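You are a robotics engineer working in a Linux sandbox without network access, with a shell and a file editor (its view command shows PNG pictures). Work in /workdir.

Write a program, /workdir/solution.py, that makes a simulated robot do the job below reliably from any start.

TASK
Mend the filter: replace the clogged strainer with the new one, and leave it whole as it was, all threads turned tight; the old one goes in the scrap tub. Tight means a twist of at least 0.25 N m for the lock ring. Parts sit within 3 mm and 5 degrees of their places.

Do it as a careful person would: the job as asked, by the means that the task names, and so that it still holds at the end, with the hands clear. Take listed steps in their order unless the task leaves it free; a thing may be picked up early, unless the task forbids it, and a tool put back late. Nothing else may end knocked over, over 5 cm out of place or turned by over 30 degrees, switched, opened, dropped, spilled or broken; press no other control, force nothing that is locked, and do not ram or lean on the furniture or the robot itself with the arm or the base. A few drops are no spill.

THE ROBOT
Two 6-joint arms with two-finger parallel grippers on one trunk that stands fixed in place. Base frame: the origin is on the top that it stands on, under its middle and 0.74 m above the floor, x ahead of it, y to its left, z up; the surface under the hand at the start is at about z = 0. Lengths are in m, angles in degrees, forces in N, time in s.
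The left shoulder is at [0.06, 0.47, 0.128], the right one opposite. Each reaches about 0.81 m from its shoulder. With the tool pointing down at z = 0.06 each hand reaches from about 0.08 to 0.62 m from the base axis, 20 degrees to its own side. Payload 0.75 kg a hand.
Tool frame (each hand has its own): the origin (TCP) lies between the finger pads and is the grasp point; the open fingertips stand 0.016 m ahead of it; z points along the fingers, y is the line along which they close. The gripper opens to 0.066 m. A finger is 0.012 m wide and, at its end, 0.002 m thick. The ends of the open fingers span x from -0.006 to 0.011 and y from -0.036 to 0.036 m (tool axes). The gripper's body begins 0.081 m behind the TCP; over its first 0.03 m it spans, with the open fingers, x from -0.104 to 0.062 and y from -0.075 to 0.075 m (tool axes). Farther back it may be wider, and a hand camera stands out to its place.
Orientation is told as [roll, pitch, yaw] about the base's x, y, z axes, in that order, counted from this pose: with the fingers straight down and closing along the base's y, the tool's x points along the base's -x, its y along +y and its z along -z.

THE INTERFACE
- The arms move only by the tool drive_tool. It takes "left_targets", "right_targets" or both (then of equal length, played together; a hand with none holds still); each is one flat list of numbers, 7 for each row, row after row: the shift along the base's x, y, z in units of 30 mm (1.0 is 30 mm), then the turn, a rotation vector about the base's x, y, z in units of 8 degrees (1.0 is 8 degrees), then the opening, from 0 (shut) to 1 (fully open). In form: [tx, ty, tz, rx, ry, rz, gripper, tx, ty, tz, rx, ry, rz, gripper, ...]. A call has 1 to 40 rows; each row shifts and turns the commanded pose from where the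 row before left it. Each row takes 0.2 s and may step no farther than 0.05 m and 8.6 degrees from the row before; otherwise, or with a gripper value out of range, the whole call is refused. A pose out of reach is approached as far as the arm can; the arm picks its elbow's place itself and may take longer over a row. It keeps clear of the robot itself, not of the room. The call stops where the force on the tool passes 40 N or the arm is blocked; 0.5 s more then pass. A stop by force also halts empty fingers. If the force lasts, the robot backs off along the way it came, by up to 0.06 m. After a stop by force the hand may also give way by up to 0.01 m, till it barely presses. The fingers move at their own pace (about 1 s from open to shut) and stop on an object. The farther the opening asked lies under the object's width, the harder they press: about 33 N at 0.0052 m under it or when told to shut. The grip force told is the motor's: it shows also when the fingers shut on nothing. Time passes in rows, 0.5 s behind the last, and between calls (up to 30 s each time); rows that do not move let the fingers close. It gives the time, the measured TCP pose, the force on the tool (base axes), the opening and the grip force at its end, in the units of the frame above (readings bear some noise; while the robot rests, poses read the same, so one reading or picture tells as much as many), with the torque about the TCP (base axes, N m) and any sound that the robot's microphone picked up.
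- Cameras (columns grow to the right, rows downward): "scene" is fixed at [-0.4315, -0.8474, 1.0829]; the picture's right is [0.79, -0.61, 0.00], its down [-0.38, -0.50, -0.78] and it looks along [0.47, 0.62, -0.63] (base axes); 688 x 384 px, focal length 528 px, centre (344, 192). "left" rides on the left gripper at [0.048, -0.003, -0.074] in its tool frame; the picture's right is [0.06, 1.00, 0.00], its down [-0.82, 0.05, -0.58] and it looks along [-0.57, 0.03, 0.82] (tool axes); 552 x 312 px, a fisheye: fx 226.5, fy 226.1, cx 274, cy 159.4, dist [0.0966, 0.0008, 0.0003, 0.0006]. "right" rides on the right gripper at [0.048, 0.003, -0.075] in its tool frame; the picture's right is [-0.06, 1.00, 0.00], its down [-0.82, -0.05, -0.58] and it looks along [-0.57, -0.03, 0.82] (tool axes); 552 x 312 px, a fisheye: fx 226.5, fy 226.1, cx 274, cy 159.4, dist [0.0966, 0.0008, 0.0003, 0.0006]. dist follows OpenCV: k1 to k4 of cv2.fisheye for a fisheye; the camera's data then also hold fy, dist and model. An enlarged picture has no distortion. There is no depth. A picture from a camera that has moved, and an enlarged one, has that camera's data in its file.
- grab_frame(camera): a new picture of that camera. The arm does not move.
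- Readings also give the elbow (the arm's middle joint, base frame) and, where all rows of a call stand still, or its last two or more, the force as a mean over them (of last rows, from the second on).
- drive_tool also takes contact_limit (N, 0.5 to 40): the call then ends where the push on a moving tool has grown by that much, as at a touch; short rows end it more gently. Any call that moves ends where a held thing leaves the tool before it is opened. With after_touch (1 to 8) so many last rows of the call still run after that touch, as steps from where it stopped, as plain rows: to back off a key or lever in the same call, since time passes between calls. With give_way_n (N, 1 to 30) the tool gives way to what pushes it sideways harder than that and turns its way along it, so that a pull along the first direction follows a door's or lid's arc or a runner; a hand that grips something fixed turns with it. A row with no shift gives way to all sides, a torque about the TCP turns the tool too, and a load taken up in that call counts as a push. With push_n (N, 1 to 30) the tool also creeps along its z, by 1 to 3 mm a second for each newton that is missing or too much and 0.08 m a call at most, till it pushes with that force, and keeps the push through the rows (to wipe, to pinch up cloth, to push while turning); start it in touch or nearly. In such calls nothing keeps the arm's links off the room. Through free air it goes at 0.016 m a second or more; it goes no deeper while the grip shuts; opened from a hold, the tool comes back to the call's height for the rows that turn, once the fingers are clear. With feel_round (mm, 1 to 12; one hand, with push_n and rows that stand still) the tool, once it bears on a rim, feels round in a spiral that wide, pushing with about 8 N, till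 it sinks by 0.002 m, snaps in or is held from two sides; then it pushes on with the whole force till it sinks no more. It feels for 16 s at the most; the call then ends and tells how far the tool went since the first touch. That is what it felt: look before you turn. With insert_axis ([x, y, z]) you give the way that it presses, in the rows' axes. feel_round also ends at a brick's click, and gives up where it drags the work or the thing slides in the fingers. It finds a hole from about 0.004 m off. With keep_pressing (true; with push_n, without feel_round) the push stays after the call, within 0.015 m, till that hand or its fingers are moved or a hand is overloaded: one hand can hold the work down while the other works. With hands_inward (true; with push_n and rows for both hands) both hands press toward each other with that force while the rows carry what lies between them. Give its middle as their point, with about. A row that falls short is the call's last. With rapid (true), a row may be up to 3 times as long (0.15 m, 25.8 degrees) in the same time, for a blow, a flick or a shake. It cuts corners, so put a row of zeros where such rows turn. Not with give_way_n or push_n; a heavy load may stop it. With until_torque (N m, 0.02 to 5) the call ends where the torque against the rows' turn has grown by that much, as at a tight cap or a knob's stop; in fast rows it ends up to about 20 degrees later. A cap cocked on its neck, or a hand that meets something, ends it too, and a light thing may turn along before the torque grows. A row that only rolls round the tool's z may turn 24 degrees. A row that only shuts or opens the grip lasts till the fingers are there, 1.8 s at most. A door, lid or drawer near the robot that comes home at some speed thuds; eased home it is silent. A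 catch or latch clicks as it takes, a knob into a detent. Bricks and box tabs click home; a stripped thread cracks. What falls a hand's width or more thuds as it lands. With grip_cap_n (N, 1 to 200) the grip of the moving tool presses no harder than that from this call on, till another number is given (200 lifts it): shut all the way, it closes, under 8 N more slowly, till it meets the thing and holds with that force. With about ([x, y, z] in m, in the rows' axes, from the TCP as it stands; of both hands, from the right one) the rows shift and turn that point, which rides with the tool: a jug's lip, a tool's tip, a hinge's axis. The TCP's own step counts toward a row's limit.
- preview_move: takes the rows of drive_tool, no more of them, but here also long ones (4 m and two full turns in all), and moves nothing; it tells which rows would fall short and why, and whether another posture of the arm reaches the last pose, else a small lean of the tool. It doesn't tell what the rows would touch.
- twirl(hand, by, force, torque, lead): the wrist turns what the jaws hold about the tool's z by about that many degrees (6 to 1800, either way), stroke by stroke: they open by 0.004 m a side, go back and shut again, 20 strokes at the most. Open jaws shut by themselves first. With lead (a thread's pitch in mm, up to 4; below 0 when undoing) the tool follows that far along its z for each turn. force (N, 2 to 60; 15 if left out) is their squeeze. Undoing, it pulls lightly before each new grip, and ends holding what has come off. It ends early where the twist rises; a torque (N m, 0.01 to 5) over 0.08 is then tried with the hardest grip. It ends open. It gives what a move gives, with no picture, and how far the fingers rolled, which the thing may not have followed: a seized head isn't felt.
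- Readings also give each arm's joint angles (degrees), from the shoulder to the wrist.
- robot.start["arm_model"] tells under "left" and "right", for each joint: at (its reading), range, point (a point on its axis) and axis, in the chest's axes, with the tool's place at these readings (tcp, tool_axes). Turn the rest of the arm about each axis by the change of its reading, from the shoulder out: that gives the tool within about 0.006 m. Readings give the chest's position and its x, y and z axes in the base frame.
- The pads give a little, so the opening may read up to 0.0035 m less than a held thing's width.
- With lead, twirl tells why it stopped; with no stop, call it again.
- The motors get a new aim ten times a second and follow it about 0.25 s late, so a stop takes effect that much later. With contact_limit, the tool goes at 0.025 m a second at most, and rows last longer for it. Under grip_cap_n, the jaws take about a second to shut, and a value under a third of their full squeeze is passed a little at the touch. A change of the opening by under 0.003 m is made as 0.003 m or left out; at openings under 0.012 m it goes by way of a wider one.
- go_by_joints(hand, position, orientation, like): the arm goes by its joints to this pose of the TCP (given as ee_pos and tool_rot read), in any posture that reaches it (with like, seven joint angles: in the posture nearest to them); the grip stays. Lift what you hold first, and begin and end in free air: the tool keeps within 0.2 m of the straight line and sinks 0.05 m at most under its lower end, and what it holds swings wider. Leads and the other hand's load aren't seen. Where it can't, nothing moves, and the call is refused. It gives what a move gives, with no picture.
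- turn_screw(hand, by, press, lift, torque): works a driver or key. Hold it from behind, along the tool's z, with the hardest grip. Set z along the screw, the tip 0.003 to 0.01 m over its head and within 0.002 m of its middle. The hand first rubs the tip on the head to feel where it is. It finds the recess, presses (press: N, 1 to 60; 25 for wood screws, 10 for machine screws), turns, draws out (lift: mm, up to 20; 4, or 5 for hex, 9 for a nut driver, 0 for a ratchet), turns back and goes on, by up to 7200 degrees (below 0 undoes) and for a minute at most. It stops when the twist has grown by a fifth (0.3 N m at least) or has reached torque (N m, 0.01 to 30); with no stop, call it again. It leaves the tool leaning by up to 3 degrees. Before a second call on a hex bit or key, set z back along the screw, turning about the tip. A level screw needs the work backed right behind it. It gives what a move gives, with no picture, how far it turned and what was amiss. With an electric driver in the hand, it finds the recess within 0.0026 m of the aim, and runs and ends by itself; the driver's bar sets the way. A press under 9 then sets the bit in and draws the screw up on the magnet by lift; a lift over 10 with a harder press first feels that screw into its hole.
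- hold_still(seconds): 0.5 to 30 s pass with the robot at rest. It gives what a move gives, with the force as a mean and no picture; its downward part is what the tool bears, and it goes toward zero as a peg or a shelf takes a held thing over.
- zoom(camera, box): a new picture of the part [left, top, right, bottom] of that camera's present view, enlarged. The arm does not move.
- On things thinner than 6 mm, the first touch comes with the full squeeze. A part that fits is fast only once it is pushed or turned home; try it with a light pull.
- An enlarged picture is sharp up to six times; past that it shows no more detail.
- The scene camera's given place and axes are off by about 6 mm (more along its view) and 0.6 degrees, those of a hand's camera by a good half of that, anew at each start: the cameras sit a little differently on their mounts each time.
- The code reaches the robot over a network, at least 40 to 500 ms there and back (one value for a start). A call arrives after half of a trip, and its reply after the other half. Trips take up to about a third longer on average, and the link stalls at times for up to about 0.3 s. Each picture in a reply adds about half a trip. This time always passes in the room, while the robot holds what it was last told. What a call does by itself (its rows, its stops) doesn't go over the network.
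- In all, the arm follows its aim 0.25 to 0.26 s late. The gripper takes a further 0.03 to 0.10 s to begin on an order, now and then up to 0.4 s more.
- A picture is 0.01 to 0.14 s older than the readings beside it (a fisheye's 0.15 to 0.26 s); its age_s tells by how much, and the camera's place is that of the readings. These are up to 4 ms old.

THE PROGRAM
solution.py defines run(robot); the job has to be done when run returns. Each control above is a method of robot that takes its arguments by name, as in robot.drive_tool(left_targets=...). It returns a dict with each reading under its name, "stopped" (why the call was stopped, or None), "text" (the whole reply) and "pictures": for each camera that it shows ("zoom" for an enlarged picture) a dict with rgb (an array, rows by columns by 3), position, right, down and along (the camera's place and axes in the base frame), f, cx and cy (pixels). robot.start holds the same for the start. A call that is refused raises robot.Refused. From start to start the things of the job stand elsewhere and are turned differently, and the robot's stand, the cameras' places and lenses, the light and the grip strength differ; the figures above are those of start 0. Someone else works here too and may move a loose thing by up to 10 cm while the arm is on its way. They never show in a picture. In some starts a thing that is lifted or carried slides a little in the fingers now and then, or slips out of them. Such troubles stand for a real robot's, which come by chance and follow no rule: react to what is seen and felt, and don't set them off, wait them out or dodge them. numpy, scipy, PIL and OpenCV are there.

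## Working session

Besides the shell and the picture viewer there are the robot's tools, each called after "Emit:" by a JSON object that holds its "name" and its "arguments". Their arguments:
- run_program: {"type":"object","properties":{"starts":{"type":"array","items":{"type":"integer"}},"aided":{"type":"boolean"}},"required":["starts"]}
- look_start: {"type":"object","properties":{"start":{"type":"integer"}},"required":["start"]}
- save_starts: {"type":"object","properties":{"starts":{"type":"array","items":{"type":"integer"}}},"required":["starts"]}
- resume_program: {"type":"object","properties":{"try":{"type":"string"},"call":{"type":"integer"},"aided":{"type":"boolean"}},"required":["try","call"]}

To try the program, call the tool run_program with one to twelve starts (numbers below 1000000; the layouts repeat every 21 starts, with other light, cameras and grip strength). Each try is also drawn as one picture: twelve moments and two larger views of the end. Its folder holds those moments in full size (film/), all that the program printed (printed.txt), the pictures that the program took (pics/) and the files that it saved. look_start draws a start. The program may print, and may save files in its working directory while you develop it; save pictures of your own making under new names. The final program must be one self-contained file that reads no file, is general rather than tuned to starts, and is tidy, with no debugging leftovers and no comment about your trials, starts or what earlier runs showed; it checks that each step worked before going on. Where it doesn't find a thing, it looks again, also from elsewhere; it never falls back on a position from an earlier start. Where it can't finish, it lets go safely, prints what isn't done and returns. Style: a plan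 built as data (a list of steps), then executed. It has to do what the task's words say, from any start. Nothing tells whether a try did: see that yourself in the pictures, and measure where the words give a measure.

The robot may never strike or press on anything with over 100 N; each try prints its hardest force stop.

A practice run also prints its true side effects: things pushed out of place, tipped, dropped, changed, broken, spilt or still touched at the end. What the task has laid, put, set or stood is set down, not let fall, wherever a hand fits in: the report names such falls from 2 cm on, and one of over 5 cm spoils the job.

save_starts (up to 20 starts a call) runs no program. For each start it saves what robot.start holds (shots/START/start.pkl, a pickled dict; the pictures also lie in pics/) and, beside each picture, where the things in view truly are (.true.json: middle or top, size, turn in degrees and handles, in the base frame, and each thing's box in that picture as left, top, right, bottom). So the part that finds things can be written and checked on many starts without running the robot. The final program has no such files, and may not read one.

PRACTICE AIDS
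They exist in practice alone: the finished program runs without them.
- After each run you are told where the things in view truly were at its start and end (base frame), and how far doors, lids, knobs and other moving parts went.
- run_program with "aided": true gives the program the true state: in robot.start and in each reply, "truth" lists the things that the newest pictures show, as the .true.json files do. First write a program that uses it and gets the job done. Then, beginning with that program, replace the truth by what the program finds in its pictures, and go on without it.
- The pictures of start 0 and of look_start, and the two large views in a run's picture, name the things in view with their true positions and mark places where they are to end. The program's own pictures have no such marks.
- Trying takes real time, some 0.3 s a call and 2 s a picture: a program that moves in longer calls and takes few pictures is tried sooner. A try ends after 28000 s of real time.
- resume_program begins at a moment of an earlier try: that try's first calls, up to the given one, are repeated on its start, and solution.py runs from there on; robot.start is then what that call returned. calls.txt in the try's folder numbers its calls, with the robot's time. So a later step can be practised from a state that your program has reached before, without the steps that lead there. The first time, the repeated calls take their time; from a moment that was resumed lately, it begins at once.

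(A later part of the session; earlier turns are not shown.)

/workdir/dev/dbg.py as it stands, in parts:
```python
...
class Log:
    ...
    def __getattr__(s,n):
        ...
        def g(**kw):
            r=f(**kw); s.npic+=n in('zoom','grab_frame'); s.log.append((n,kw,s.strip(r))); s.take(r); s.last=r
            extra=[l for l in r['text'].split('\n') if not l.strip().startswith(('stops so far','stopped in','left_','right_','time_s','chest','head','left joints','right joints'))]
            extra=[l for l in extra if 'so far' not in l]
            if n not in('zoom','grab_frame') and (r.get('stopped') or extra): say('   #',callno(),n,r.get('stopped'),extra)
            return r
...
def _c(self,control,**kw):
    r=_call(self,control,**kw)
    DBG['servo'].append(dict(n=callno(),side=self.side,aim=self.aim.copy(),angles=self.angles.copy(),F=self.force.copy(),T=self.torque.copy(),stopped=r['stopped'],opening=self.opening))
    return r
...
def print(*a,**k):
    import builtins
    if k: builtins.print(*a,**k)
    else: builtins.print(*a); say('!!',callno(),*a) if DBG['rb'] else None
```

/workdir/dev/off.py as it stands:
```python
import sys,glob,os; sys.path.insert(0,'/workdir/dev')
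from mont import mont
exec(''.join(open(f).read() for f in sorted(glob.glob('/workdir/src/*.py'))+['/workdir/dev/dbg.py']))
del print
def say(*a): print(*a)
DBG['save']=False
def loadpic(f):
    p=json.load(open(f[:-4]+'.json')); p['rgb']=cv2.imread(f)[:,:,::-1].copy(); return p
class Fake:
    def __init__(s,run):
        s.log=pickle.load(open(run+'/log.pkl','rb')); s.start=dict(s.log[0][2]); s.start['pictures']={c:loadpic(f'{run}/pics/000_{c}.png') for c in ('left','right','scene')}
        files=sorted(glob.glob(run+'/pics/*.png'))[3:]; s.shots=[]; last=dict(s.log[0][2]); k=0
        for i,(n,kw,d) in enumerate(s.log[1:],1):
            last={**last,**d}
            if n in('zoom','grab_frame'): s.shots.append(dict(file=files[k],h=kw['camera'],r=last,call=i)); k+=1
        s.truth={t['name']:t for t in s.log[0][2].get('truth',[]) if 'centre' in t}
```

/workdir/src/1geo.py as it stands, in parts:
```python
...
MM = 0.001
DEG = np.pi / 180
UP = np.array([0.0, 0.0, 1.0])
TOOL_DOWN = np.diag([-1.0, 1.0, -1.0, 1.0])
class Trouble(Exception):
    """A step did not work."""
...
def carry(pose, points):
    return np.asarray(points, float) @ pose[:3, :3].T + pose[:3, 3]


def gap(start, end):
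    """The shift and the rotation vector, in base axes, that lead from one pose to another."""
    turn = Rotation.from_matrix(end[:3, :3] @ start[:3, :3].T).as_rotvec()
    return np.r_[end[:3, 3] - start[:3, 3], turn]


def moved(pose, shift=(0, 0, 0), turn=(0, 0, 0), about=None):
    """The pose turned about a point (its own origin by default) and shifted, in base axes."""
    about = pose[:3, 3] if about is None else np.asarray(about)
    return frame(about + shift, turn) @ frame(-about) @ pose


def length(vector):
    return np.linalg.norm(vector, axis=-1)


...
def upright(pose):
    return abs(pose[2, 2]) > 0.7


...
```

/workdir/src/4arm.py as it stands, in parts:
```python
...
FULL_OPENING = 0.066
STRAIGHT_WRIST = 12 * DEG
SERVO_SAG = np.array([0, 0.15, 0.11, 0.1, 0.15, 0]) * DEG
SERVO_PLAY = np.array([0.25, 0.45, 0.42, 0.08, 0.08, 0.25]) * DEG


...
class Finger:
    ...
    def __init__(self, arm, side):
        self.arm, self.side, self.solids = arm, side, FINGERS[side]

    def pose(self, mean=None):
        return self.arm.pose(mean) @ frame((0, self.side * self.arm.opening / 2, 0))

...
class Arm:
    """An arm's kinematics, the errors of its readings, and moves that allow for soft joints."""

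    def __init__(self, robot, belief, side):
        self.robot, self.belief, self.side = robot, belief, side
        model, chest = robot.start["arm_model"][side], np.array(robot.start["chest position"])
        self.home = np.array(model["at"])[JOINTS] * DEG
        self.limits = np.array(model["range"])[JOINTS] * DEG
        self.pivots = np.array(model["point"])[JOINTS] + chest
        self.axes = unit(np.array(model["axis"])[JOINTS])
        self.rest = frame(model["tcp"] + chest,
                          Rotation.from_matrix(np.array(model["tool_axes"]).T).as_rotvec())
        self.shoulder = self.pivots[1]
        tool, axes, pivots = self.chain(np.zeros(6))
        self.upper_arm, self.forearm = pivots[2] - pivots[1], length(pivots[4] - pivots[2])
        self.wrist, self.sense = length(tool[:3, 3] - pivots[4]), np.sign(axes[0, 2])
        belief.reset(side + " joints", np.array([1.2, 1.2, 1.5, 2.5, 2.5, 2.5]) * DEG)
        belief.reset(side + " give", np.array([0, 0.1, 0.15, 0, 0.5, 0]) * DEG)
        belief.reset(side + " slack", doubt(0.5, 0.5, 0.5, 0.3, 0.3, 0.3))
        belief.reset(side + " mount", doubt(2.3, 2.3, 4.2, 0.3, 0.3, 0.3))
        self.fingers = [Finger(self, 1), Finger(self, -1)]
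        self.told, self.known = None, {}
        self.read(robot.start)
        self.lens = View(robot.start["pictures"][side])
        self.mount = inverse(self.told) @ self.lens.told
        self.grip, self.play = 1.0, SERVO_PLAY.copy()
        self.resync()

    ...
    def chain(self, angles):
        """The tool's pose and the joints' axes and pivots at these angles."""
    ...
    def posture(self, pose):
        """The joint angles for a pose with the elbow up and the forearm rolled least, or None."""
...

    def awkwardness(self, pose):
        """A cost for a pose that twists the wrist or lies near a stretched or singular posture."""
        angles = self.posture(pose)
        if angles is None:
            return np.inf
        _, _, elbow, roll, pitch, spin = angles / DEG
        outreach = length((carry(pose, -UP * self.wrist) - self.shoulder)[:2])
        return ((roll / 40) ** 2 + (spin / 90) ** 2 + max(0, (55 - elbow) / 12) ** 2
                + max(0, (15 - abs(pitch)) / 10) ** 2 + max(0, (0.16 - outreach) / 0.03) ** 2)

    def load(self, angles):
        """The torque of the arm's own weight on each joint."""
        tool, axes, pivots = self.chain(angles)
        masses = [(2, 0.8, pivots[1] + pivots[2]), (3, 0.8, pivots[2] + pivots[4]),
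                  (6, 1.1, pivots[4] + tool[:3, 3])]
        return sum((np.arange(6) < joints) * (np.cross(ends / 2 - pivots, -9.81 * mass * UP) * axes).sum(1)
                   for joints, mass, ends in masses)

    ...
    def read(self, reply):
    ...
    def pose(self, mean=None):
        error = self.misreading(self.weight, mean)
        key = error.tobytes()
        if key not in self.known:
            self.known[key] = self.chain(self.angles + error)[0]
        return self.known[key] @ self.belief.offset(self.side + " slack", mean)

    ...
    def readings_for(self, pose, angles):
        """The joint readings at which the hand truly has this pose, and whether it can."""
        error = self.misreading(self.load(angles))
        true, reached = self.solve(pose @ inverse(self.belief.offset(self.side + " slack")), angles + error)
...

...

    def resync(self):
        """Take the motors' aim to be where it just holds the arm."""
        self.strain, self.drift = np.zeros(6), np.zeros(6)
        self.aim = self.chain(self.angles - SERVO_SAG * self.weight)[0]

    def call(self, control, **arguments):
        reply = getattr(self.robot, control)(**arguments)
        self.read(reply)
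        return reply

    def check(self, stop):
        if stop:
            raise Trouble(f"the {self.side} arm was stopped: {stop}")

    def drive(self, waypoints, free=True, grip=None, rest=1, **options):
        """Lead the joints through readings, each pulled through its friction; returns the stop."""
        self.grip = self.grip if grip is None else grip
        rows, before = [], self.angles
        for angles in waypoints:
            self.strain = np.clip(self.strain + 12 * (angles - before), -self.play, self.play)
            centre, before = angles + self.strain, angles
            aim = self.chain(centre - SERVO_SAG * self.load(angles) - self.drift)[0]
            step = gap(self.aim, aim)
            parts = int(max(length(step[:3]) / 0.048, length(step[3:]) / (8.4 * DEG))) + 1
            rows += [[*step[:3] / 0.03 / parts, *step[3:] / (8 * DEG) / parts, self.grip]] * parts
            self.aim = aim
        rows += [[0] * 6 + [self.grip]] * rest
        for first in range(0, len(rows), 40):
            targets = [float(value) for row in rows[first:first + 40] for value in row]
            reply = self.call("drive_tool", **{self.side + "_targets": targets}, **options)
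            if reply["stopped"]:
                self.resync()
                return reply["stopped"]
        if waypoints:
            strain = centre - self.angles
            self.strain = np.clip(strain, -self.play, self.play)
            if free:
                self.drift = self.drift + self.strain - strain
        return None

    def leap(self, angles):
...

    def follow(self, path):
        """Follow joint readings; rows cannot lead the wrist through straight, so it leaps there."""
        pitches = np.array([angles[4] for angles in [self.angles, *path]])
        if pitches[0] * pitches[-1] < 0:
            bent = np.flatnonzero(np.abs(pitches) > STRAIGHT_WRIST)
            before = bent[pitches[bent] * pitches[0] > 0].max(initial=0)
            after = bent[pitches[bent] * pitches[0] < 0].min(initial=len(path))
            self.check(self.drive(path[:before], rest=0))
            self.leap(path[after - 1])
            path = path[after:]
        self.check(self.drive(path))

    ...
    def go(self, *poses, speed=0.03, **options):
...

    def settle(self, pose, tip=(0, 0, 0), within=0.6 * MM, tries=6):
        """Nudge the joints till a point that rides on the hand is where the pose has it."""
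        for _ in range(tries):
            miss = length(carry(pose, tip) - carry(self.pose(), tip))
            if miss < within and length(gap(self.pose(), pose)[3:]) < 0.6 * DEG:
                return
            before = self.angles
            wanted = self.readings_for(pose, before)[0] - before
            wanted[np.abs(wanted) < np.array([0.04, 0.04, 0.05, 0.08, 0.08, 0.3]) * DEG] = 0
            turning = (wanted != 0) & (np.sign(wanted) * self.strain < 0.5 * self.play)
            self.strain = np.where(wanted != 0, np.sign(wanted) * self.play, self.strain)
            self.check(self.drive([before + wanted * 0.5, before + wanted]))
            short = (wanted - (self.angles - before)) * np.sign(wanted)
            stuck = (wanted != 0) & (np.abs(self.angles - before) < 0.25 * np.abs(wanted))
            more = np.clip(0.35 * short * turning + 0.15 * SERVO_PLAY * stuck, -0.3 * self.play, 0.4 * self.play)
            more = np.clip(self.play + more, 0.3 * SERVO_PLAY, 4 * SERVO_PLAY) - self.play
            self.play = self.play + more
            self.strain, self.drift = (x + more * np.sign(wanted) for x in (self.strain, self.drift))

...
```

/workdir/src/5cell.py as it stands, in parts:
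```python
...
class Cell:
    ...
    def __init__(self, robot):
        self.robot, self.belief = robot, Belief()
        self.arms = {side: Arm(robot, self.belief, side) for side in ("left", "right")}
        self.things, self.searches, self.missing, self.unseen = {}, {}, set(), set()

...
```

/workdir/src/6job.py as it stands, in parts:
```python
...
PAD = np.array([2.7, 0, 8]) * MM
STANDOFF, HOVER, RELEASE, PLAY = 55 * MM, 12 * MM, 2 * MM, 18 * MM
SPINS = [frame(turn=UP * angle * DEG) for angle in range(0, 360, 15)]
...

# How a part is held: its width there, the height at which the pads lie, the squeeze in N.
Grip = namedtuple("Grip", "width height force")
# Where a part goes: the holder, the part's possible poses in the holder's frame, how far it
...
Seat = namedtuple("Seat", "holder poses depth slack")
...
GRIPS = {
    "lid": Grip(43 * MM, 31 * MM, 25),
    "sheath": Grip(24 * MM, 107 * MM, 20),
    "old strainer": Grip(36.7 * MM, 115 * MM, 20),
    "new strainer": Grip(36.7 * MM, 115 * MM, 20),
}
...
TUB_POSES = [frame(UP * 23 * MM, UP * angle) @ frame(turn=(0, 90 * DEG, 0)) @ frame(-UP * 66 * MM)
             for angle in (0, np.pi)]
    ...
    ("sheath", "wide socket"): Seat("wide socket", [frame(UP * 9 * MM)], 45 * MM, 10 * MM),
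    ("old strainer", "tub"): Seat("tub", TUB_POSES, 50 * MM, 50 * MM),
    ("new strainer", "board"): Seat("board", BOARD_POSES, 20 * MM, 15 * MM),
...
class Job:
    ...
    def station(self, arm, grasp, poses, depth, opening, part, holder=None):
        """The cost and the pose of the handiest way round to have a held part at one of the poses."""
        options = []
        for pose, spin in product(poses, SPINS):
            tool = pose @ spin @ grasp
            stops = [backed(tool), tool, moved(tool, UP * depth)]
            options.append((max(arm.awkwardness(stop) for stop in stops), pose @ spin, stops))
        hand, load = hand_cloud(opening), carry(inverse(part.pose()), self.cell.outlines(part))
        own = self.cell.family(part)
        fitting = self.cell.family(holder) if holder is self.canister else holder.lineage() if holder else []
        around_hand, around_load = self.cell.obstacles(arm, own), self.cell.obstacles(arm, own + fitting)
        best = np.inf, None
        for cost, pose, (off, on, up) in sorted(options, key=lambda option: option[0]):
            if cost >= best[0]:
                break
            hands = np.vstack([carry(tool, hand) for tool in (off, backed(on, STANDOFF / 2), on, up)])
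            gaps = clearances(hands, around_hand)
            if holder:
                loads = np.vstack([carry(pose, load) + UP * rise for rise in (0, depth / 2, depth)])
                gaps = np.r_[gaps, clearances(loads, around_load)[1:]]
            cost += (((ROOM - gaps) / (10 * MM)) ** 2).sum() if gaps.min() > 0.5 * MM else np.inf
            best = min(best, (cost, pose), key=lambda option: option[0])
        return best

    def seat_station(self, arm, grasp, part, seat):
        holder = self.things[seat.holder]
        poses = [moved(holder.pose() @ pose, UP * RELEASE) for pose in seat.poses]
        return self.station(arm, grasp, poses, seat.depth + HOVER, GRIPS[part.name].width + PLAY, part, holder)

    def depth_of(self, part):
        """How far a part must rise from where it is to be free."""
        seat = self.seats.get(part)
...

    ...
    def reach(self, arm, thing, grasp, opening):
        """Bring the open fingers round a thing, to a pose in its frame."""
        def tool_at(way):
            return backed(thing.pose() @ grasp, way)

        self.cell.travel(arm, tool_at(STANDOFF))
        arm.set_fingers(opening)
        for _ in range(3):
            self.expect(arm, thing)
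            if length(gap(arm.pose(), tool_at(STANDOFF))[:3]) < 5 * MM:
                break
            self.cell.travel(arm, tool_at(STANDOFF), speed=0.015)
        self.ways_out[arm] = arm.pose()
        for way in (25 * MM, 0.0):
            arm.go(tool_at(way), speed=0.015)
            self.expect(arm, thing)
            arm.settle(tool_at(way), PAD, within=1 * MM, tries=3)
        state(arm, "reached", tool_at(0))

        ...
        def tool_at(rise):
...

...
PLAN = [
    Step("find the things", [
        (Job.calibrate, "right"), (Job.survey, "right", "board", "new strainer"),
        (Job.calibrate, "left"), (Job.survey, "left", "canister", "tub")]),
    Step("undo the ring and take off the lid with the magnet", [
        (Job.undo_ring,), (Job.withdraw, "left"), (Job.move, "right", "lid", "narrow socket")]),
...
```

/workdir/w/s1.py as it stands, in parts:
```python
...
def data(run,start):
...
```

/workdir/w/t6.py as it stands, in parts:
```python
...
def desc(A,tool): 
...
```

View /workdir/w/a.png

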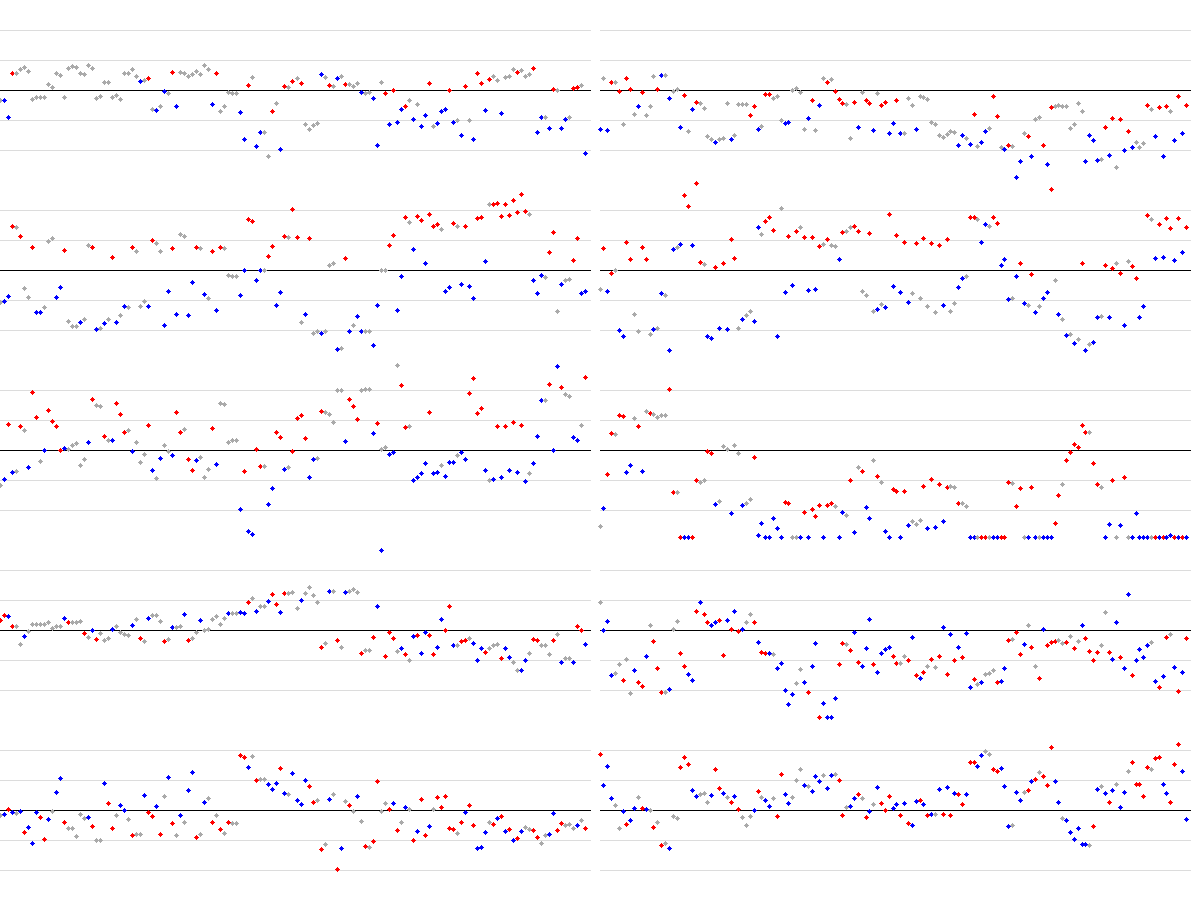

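```bash
cd /workdir && cat > w/s2.py <<'E'
from s1 import *
from scipy.optimize import minimize
D=[]
for run,s in((20,0),(20,5),(20,12),(21,0),(21,5),(21,12)):
    for side,rows in data(run,s).items(): D.append([r for r in rows if not .054<r[6]<.0595])
P0=SERVO_PLAY/DEG
def kf(p,j,ret=False):
    sm,a,b,qp,p0,sp=np.abs(p); ll=0; es=[]; fin=[]
    for rows in D:
        x=np.array([0,p0]); C=np.diag([.3,sp])**2
        for n,q,dq,s,dc,w,o in rows:
            mv=np.linalg.norm(dq[:5])
            C=C+np.diag([a*a+b*b*min(mv,60),qp*qp*min(mv,60)])
            if abs(dq[j])>.15:
                h=np.array([1,np.sign(dq[j])]); e=s[j]-h@x; S=h@C@h+sm*sm; ll+=.5*np.log(S)+2.5*np.log(1+e*e/S/4); es.append((mv,e))
                K=C@h/S; x=x+K*e; C=C-np.outer(K,h@C)
        fin.append(x[1])
    return (np.array(es),np.array(fin)) if ret else ll
for j in range(6):
    r=minimize(kf,[.08,.05,.03,.005,P0[j],.1],args=(j,),method='Nelder-Mead',options=dict(maxfev=400))
    es,fin=kf(r.x,j,True); sm=es[:,0]<8
    print(j,np.abs(r.x).round(3),'rms small/large',es[sm,1].std().round(2),es[~sm,1].std().round(2),'mad',(1.48*np.median(np.abs(es[sm,1]))).round(2),fin.round(2))
E
cd w && python3 s2.py
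```

```text
0 [0.113 0.    0.024 0.002 0.246 0.   ] rms small/large 0.16 0.36 mad 0.14 [0.24 0.24 0.25 0.24 0.25 0.25 0.37 0.25 0.31 0.27 0.26 0.38]
1 [0.114 0.    0.048 0.019 0.489 0.001] rms small/large 0.36 0.68 mad 0.18 [ 0.42  0.48  0.47 -0.08  0.5   0.63  0.53  0.36  0.41  0.26  0.34  0.28]
2 [0.122 0.    0.055 0.003 0.365 0.   ] rms small/large 0.24 0.56 mad 0.19 [0.36 0.42 0.37 0.39 0.34 0.37 0.3  0.41 0.46 0.39 0.38 0.19]
3 [0.151 0.003 0.043 0.001 0.005 0.01 ] rms small/large 0.28 0.66 mad 0.2 [-0.    0.01 -0.01  0.    0.01  0.    0.01  0.   -0.   -0.05  0.   -0.02]
4 [0.164 0.018 0.036 0.004 0.    0.021] rms small/large 0.26 0.45 mad 0.23 [-0.06  0.13 -0.06  0.   -0.04  0.02  0.04  0.16  0.    0.14  0.05  0.16]
5 [0.194 0.001 0.037 0.002 0.194 0.039] rms small/large 0.29 0.55 mad 0.26 [0.2  0.15 0.23 0.14 0.2  0.2  0.27 0.08 0.32 0.09 0.26 0.1 ]
```

```bash
cd /workdir/w && cat > s3.py <<'E'
from s1 import *
from scipy.optimize import minimize
D=[]
for run,s in((20,0),(20,5),(20,12),(21,0),(21,5),(21,12)):
    for side,rows in data(run,s).items(): D.append([r for r in rows if not .054<r[6]<.0595])
def kf(p,j,ret=False):
    p0,p1,sag,g0,g1,sg=p; ll=0; es=[]
    for rows in D:
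        x=0
        for n,q,dq,s,dc,w,o in rows:
            mv=np.linalg.norm(dq[:5])
            if abs(dq[j])>.15:
                e=s[j]-x-sag*w[j]-np.sign(dq[j])*(p0+p1*abs(w[j])); sc=.15+.03*min(mv,60)**.5*1.5
                ll+=np.log(1+e*e/sc/sc/4); es.append((mv,e)); x+=e*min(1,g0+g1*mv)
    return np.array(es) if ret else ll
for j in range(6):
    r=minimize(kf,[.3,0.01,0.01,.5,.02,0],args=(j,),method='Powell')
    es=kf(r.x,j,True); sm=es[:,0]<8
    print(j,r.x[:5].round(3),'rms small/large',es[sm,1].std().round(2),es[~sm,1].std().round(2),'mad',(1.48*np.median(np.abs(es[sm,1]))).round(2),(1.48*np.median(np.abs(es[~sm,1]))).round(2),'load',np.percentile([r[5][j] for d in D for r in d],[5,95]).round(1))
E
python3 s3.py
```

```text
0 [0.251 0.01  0.01  0.369 0.001] rms small/large 0.16 0.34 mad 0.14 0.27 load [0. 0.]
1 [ 0.227  0.044 -0.004  0.673 -0.001] rms small/large 0.27 0.65 mad 0.18 0.34 load [2.4 8.6]
2 [ 0.331  0.01  -0.035  0.462  0.006] rms small/large 0.25 0.54 mad 0.21 0.42 load [3.  4.9]
3 [-0.031  0.321  0.26   0.192  0.008] rms small/large 0.28 0.66 mad 0.19 0.28 load [-0.1  0.1]
4 [-0.024  0.065 -0.335  0.338  0.008] rms small/large 0.25 0.43 mad 0.23 0.33 load [-0.3  1.1]
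5 [   0.192 -206.316 -358.516    0.25     0.006] rms small/large 0.31 0.54 mad 0.27 0.37 load [-0.  0.]
```

```bash
cd /workdir && python3 - <<'E'
p='src/4arm.py'; s=open(p).read()
s=s.replace('''SERVO_SAG = np.array([0, 0.15, 0.11, 0.1, 0.15, 0]) * DEG
SERVO_PLAY = np.array([0.25, 0.45, 0.42, 0.08, 0.08, 0.25]) * DEG
''','''# A joint rests off its aim by its sag per N m of load, and trails it by its play and its drag per N m.
SERVO_SAG = np.array([0, 0.15, 0.14, 0.3, 0.45, 0]) * DEG
SERVO_PLAY = np.array([0.25, 0.23, 0.33, 0, 0, 0.19]) * DEG
SERVO_DRAG = np.array([0, 0.044, 0.01, 0, 0, 0]) * DEG
''')
s=s.replace('''    def __init__(self, robot, belief, side):
        self.robot, self.belief, self.side = robot, belief, side
''','''    def __init__(self, robot, belief, side, team):
        self.robot, self.belief, self.side, self.team = robot, belief, side, team
''')
s=s.replace("        self.grip, self.play = 1.0, SERVO_PLAY.copy()\n","        self.grip = 1.0\n")
a=s.index("    def resync(self):"); b=s.index("    def follow(self, path):")
s=s[:a]+'''    def resync(self):
        """Take the motors' aim to be where it just holds the arm."""
        self.strain, self.drift = np.zeros(6), np.zeros(6)
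        self.aim = self.chain(self.angles - SERVO_SAG * self.weight)[0]

    def call(self, control, **arguments):
        """Use a control of the robot; returns why it stopped early or fell short, if it did."""
        self.reply = getattr(self.robot, control)(**arguments)
        for arm in self.team.values():
            arm.read(self.reply)
        stop = self.reply["stopped"] or ("out of reach" in self.reply["text"] and "out of reach")
        if stop:
            self.resync()
        return stop

    def check(self, stop):
        if stop:
            raise Trouble(f"the {self.side} arm was stopped: {stop}")

    def motors_for(self, angles, before):
        """The motors' aim that pulls each joint through its friction, from before to these readings."""
        load = self.load(angles)
        play = SERVO_PLAY + SERVO_DRAG * np.abs(load)
        self.strain = np.clip(self.strain + 12 * (angles - before), -play, play)
        return angles + self.strain - SERVO_SAG * load - self.drift

    def learn(self, before, wanted):
        """After a free move, put the miss down to the friction as far as it can be, and the rest to drift."""
        play = SERVO_PLAY + SERVO_DRAG * np.abs(self.weight)
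        strain = wanted + self.strain - self.angles
        slid = (self.angles - before) * np.sign(self.strain) > 0.1 * DEG
        self.strain = np.where(slid, self.strain, np.clip(strain, -play, play))
        self.drift = self.drift + 0.55 * (self.strain - strain)

    def drive(self, waypoints, free=True, rest=1, **options):
        """Lead the joints through readings; returns the stop, if any."""
        aims, steps, start = [self.aim], [], self.angles
        for angles, before in zip(waypoints, [start, *waypoints]):
            aims.append(self.chain(self.motors_for(angles, before))[0])
            step = gap(*aims[-2:])
            parts = int(max(length(step[:3]) / 0.048, length(step[3:]) / (8.4 * DEG))) + 1
            steps += [step / parts] * parts
        steps += [np.zeros(6)] * rest
        for first in range(0, len(steps), 40):
            rows = {self.side + "_targets": [float(value) for step in steps[first:first + 40]
                                             for value in (*step[:3] / 0.03, *step[3:] / (8 * DEG), self.grip)]}
            if len(steps) > 8 and "fall short" in self.robot.preview_move(**rows)["text"]:
                return "out of reach"
            for step in steps[first:first + 40]:
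                self.aim = moved(self.aim, step[:3], step[3:])
            stop = self.call("drive_tool", **rows, **options)
            if stop:
                return stop
        if waypoints and free:
            self.learn(start, waypoints[-1])
        return None

    def leap(self, angles):
        """Go to these readings by the joints alone."""
        motors = self.motors_for(angles, self.angles)
        aim = self.chain(motors)[0]
        turn = Rotation.from_matrix((aim @ TOOL_DOWN)[:3, :3]).as_euler("xyz", degrees=True)
        self.check(self.call("go_by_joints", hand=self.side, position=aim[:3, 3].tolist(),
                             orientation=turn.tolist(), like=np.insert(motors / DEG, 2, 0).tolist()))
        self.aim = aim

'''+s[b:]
a=s.index("    def settle(self")
s=s[:a]+'''    def settle(self, pose, tip=(0, 0, 0), tries=3):
        """Nudge the joints till a point that rides on the hand is where the pose has it."""
        for _ in range(tries):
            miss = length(carry(pose, tip) - carry(self.pose(), tip))
            if miss < 1.2 * MM and length(gap(self.pose(), pose)[3:]) < 0.9 * DEG:
                return
            wanted = self.readings_for(pose, self.angles)[0] - self.angles
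            wanted[np.abs(wanted) < 0.08 * DEG] = 0
            self.check(self.drive([self.angles + wanted / 2, self.angles + wanted]))

    def set_fingers(self, opening, **options):
        self.grip = min(1.0, opening / FULL_OPENING)
        return self.drive([], **options)
'''
open(p,'w').write(s)
p='src/5cell.py'; s=open(p).read()
s=s.replace('''        self.arms = {side: Arm(robot, self.belief, side) for side in ("left", "right")}
''','''        self.arms = {}
        self.arms.update({side: Arm(robot, self.belief, side, self.arms) for side in ("left", "right")})
''')
open(p,'w').write(s)
p='dev/dbg.py'; s=open(p).read()
s=s.replace("stopped=r['stopped'],","stopped=r,")
s=s.replace("if n not in('zoom','grab_frame') and (r.get('stopped') or extra)","extra=[l for l in extra if 'every row' not in l]\n            if n not in('zoom','grab_frame') and (r.get('stopped') or extra)")
open(p,'w').write(s)
E
cat w/t6.py; python3 - <<'E'
import pickle
log=pickle.load(open('/workdir/runs/021_start5/log.pkl','rb'))
for i in(104,105): print(log[i][0],[k for k in log[i][2] if k not in('truth','text','pictures')])
E
```

```text
import sys; sys.path.insert(0,'dev'); sys.path.insert(0,'w')
from off import *
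def load(s):
    T={}
    for f in glob.glob(f'shots/{s}/pics/*.true.json'):
        for t in json.load(open(f))['things']:
            if 'centre' in t: T[t['name']]=t
    return T
F=Fake('runs/018_start1')
def desc(A,tool): 
    q=A.posture(tool); return f"f{np.degrees(heading(tool[:3,1]))-90:.0f} l{np.degrees(np.arccos(-tool[2,2])):.0f}"
for s in map(int,sys.argv[1:]):
    T=load(s); J=Job(F); C=J.cell; th=J.things; C.missing=set(); t0=time.time()
    c=T.get('filter canister',T.get('red magnet')); th['canister'].put(frame([*c['centre'][:2],0]),doubt(1,1))
    b=T['service board']; th['board'].put(frame([*b['centre'][:2],0],UP*(b['yaw']+90)*DEG),doubt(1,1))
    b=T['scrap tub']; th['tub'].put(frame([*b['centre'][:2],0],UP*(b['yaw'])*DEG),doubt(1,1))
    b=T['strainer']; th['new strainer'].put(frame(b['centre'],UP*(b['yaw']+90)*DEG)@frame(turn=(0,b['tilt']*DEG,0))@frame(-UP*.06),doubt(1,1))
    out=[]
    cost,p=J.station(J.right,grasp_pose(.083,85),[th['canister'].pose()],0,.066,th['canister']); out.append(f"hold {cost:.1f} {desc(J.right,p@grasp_pose(.083,85)) if p is not None else ''}")
    out.append(f"turn {J.left.awkwardness(tool_pose(th['canister'].point(.18),J.left.bearing(th['canister'].point()))):.1f}")
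    for title,act,*a in PLAN:
        if act is Job.move:
            A,part,seat=C.arms[a[0]],th[a[1]],SEATS[a[1],a[2]]
            try:
                g,g0=J.choose_grasp(A,part,seat); cost,p=J.seat_station(A,g0,part,seat)
                out.append(f"{a[1][:3]} {desc(A,part.pose()@g)}>{desc(A,p@g0)} {cost:.0f}")
            except Trouble as e: out.append(f'{a[1]} NONE')
            part.put(seat.poses[0],doubt(1,1),th[seat.holder]); J.seats[part.name]=seat
            if a[1]=='lid': J.ring.put(frame(UP*(RING_HANGING if a[2]!='canister' else -.0054)),doubt(1),part)
    print(s,' | '.join(out),f'{time.time()-t0:.1f}s')
drive_tool ['stopped', 'time_s', 'left_ee_pos', 'left_tool_rot', 'left_force', 'left_mean force', 'left_ft_torque', 'left_opening', 'left_finger_force', 'left_joint angles', 'left_elbow', 'right_ee_pos', 'right_tool_rot', 'right_force', 'right_mean force', 'right_ft_torque', 'right_opening', 'right_finger_force', 'right_joint angles', 'right_elbow', "left joints allow a turn about the tool's z of", 'chest position', 'chest axes', 'head pan, tilt']
hold_still ['stopped', 'time_s', 'left_ee_pos', 'left_tool_rot', 'left_force', 'left_mean force', 'left_ft_torque', 'left_opening', 'left_finger_force', 'left_joint angles', 'left_elbow', 'right_ee_pos', 'right_tool_rot', 'right_force', 'right_mean force', 'right_ft_torque', 'right_opening', 'right_finger_force', 'right_joint angles', 'right_elbow', 'chest position', 'chest axes', 'head pan, tilt']
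```

```bash
cd /workdir && python3 - <<'E'
p='src/6job.py'; s=open(p).read()
s=s.replace('''STANDOFF, HOVER, RELEASE, PLAY = 55 * MM, 12 * MM, 2 * MM, 18 * MM''','''STANDOFF, HOVER, PLAY = 55 * MM, 12 * MM, 18 * MM''')
s=s.replace('''# How a part is held: its width there, the height at which the pads lie, the squeeze in N.
Grip = namedtuple("Grip", "width height force")''','''# How a part is held: its width there, the height at which the pads lie, the squeeze in N, and
# how far over its seat it is let go.
Grip = namedtuple("Grip", "width height force release")''')
s=s.replace('''    "lid": Grip(43 * MM, 31 * MM, 25),
    "sheath": Grip(24 * MM, 107 * MM, 20),
    "old strainer": Grip(36.7 * MM, 115 * MM, 20),
    "new strainer": Grip(36.7 * MM, 115 * MM, 20),''','''    "lid": Grip(42.4 * MM, 49 * MM, 25, -1.5 * MM),
    "sheath": Grip(24 * MM, 107 * MM, 20, 0.5 * MM),
    "old strainer": Grip(36.7 * MM, 115 * MM, 20, 2 * MM),
    "new strainer": Grip(36.7 * MM, 115 * MM, 20, 2 * MM),''')
s=s.replace('Seat("tub", TUB_POSES, 50 * MM, 50 * MM)','Seat("tub", TUB_POSES, 110 * MM, 50 * MM)')
s=s.replace('''            options.append((max(arm.awkwardness(stop) for stop in stops), pose @ spin, stops))''','''            options.append((arm.awkwardness(*stops), pose @ spin, stops))''')
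s=s.replace('''        poses = [moved(holder.pose() @ pose, UP * RELEASE) for pose in seat.poses]''','''        poses = [moved(holder.pose() @ pose, UP * 2 * MM) for pose in seat.poses]''')
s=s.replace("arm.settle(tool_at(way), PAD, within=1 * MM, tries=3)","arm.settle(tool_at(way), PAD)")
open(p,'w').write(s)
p='src/4arm.py'; s=open(p).read()
a=s.index("    def awkwardness(self"); b=s.index("    def load(self")
s=s[:a]+'''    def awkwardness(self, *poses):
        """A cost for a way through poses that twists the wrist or nears a stretched or singular posture."""
        postures = [self.posture(pose) for pose in poses]
        if any(angles is None for angles in postures):
            return np.inf
        _, _, elbow, roll, pitch, spin = np.transpose(postures) / DEG
        if np.ptp(np.sign(pitch)) or np.abs(pitch).min() < 8:
            return np.inf
        outreach = np.array([length((carry(pose, -UP * self.wrist) - self.shoulder)[:2]) for pose in poses])
        strains = [(55 - elbow) / 12, (20 - np.abs(pitch)) / 10, (0.16 - outreach) / 0.03]
        return ((roll / 40) ** 2 + (spin / 90) ** 2 + (np.clip(strains, 0, None) ** 2).sum(0)).max()

'''+s[b:]
open(p,'w').write(s)
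s=open('w/t6.py').read()
s=s.replace("for title,act,*a in PLAN:","for act,*a in [x for st in PLAN for x in st.actions]:").replace("J.seats[part.name]=seat","J.seats[part]=seat")
s=s.replace('''out.append(f"{a[1][:3]} {desc(A,part.pose()@g)}>{desc(A,p@g0)} {cost:.0f}")''','''c0=J.station(A,g,[part.pose()],J.depth_of(part),GRIPS[part.name].width+PLAY,part)[0] if upright(part.pose()) else A.awkwardness(part.pose()@g)
                out.append(f"{a[1][:3]} {desc(A,part.pose()@g)} {c0:.0f}>{cost:.0f}")''')
open('w/t6.py','w').write(s)
E
ls shots | tr '\n' ' '; nproc; for g in "0 1 2 3 4" "5 6 7 8 9" "10 11 12 13 14" "15 16 17 18 19"; do python3 w/t6.py $g > "w/t6_${g%% *}.txt" 2>&1 & done; wait; cat w/t6_{0,5,10,15}.txt
```

```text
0 1 10 11 12 13 14 15 16 17 18 19 2 21 22 23 3 33 36 39 4 43 5 6 64 7 8 9 2
0 hold 3.3 f75 l85 | turn 0.0 | lid f90 l15 0>0 | she f90 l25 4>0 | old f-75 l85 4>3 | new f77 l15 0>4 | she f52 l25 0>3 | lid f37 l15 0>0 3.8s
1 hold 0.1 f75 l85 | turn 0.0 | lid f75 l35 0>0 | she f75 l35 4>0 | old f-60 l85 4>4 | new f-185 l5 1>3 | she f39 l35 0>3 | lid f39 l35 0>0 3.8s
2 hold 0.1 f60 l85 | turn 0.0 | lid f60 l35 0>0 | she f60 l25 5>0 | old f-75 l85 7>4 | new f36 l25 0>5 | she f38 l35 0>3 | lid f38 l35 0>0 3.2s
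3 hold 0.8 f75 l85 | turn 0.0 | lid f75 l35 0>0 | she f75 l25 4>0 | old f-60 l85 4>3 | new f38 l25 1>4 | she f69 l25 0>3 | lid f39 l35 0>0 2.5s
4 hold 0.5 f60 l85 | turn 0.0 | lid f75 l25 1>0 | she f75 l25 4>0 | old f-75 l85 4>3 | new f46 l25 0>4 | she f54 l25 0>3 | lid f39 l25 0>1 3.2s
5 hold 0.1 f75 l85 | turn 0.0 | lid f75 l35 1>0 | she f75 l35 4>0 | old f-60 l85 4>3 | new f40 l35 0>4 | she f54 l35 0>3 | lid f39 l35 0>1 3.0s
6 hold 0.9 f90 l85 | turn 0.0 | lid f75 l25 0>1 | she f75 l25 4>0 | old f-75 l85 4>3 | new f42 l15 1>4 | she f69 l25 0>3 | lid f84 l25 1>0 3.3s
7 hold 0.0 f60 l85 | turn 3.0 | lid f60 l25 0>0 | she f60 l25 4>0 | old f-75 l85 16>3 | new f11 l15 1>4 | she f49 l25 0>3 | lid f34 l25 0>0 3.5s
8 hold 0.2 f60 l85 | turn 0.0 | lid f75 l35 0>0 | she f75 l35 4>0 | old f-60 l85 4>4 | new f54 l35 0>4 | she f41 l35 0>3 | lid f26 l35 0>0 3.2s
9 hold 0.1 f75 l85 | turn 0.0 | lid f75 l35 1>0 | she f75 l35 4>2 | old f-60 l85 4>3 | new f47 l35 0>4 | she f36 l35 0>3 | lid f36 l35 0>0 3.2s
10 hold 2.0 f45 l85 | turn 0.0 | lid f75 l15 0>0 | she f75 l25 4>0 | old f-75 l85 5>3 | new f86 l15 0>4 | she f51 l25 0>3 | lid f66 l15 0>0 3.8s
11 hold 0.0 f75 l85 | turn 0.0 | lid f75 l25 0>0 | she f75 l15 4>1 | old f-75 l85 4>3 | new f66 l25 0>4 | she f59 l25 0>3 | lid f44 l25 0>0 4.1s
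12 hold 0.0 f75 l85 | turn 0.0 | lid f75 l35 0>1 | she f75 l25 4>0 | old f-75 l85 4>5 | new f-183 l5 0>3 | she f58 l25 0>3 | lid f58 l35 1>0 3.7s
13 hold 1.3 f75 l85 | turn 0.0 | lid f75 l15 1>0 | she f75 l25 4>0 | old f-75 l85 4>3 | new f-229 l15 1>4 | she f69 l25 0>3 | lid f39 l15 0>0 3.7s
14 hold 0.5 f75 l85 | turn 0.0 | lid f60 l35 2>0 | she f60 l35 4>0 | old f-60 l85 4>3 | new f75 l35 0>4 | she f58 l35 0>3 | lid f43 l35 0>2 1.8s
15 hold 0.1 f75 l85 | turn 0.0 | lid f75 l35 1>0 | she f75 l35 4>0 | old f-60 l85 4>5 | new f9 l5 0>3 | she f51 l35 0>3 | lid f36 l35 0>1 3.5s
16 hold 0.4 f60 l85 | turn 0.0 | lid f75 l25 0>0 | she f75 l15 4>7 | old f-60 l85 4>5 | new f5 l15 1>4 | she f46 l25 0>3 | lid f31 l25 0>0 4.9s
17 hold 0.4 f60 l85 | turn 0.0 | lid f75 l25 0>0 | she f75 l25 4>0 | old f-60 l85 5>4 | new f58 l25 0>4 | she f43 l25 0>3 | lid f28 l25 0>0 3.6s
18 hold 0.2 f60 l85 | turn 0.0 | lid f75 l25 0>0 | she f75 l25 4>0 | old f-60 l85 10>5 | new strainer NONE | she f46 l25 0>3 | lid f31 l25 0>0 4.2s
19 hold 0.6 f90 l85 | turn 0.0 | lid f75 l25 1>0 | she f75 l25 4>0 | old f-75 l85 4>5 | new f-255 l25 1>4 | she f51 l25 0>3 | lid f36 l25 0>1 1.5s
```

```bash
cd /workdir && python3 - <<'E'
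import json,glob
for s in(1,12,15,18,16,7):
    T={}
    for f in glob.glob(f'shots/{s}/pics/*.true.json'):
        for t in json.load(open(f))['things']:
            if 'centre' in t: T[t['name']]=t
    print(s,[(k[-6:],[round(x*1e3) for x in T[k]['centre']],T[k]['yaw'],T[k]['tilt']) for k in('strainer','filter canister','service board','scrap tub') if k in T])
import cv2,numpy as np
ims=[cv2.imread(f'shots/{s}/pics/000_scene.png') for s in(18,1)]
cv2.imwrite('w/a.png',np.hstack(ims))
E
```

```text
1 [('rainer', [141, -206, 18], 85.0, 90), ('nister', [254, 66, 58], -108.0, 0), (' board', [315, -204, 27], -96.0, 0), ('ap tub', [221, 273, 25], -81.0, 0)]
12 [('rainer', [32, -245, 19], -93.0, 90), ('nister', [186, 79, 58], -86.0, 0), (' board', [217, -235, 27], -92.0, 0), ('ap tub', [163, 283, 25], -85.0, 0)]
15 [('rainer', [122, -258, 19], 99.0, 90), ('nister', [270, 91, 58], -91.0, 0), (' board', [309, -222, 27], -84.0, 0), ('ap tub', [274, 298, 25], -96.0, 0)]
18 [('rainer', [310, -84, 18], 167.0, 90), ('nister', [245, 8, 58], -73.0, 0), (' board', [240, -247, 27], -89.0, 0), ('ap tub', [213, 219, 25], -79.0, 0)]
16 [('rainer', [287, -189, 69], -40.0, 0), ('nister', [223, 4, 58], -92.0, 0), (' board', [266, -255, 27], -89.0, 0), ('ap tub', [224, 221, 25], -83.0, 0)]
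7 [('rainer', [179, -322, 69], -34.0, 0), ('nister', [304, -9, 58], -79.0, 0), (' board', [263, -277, 27], -86.0, 0), ('ap tub', [214, 261, 25], -83.0, 0)]
```

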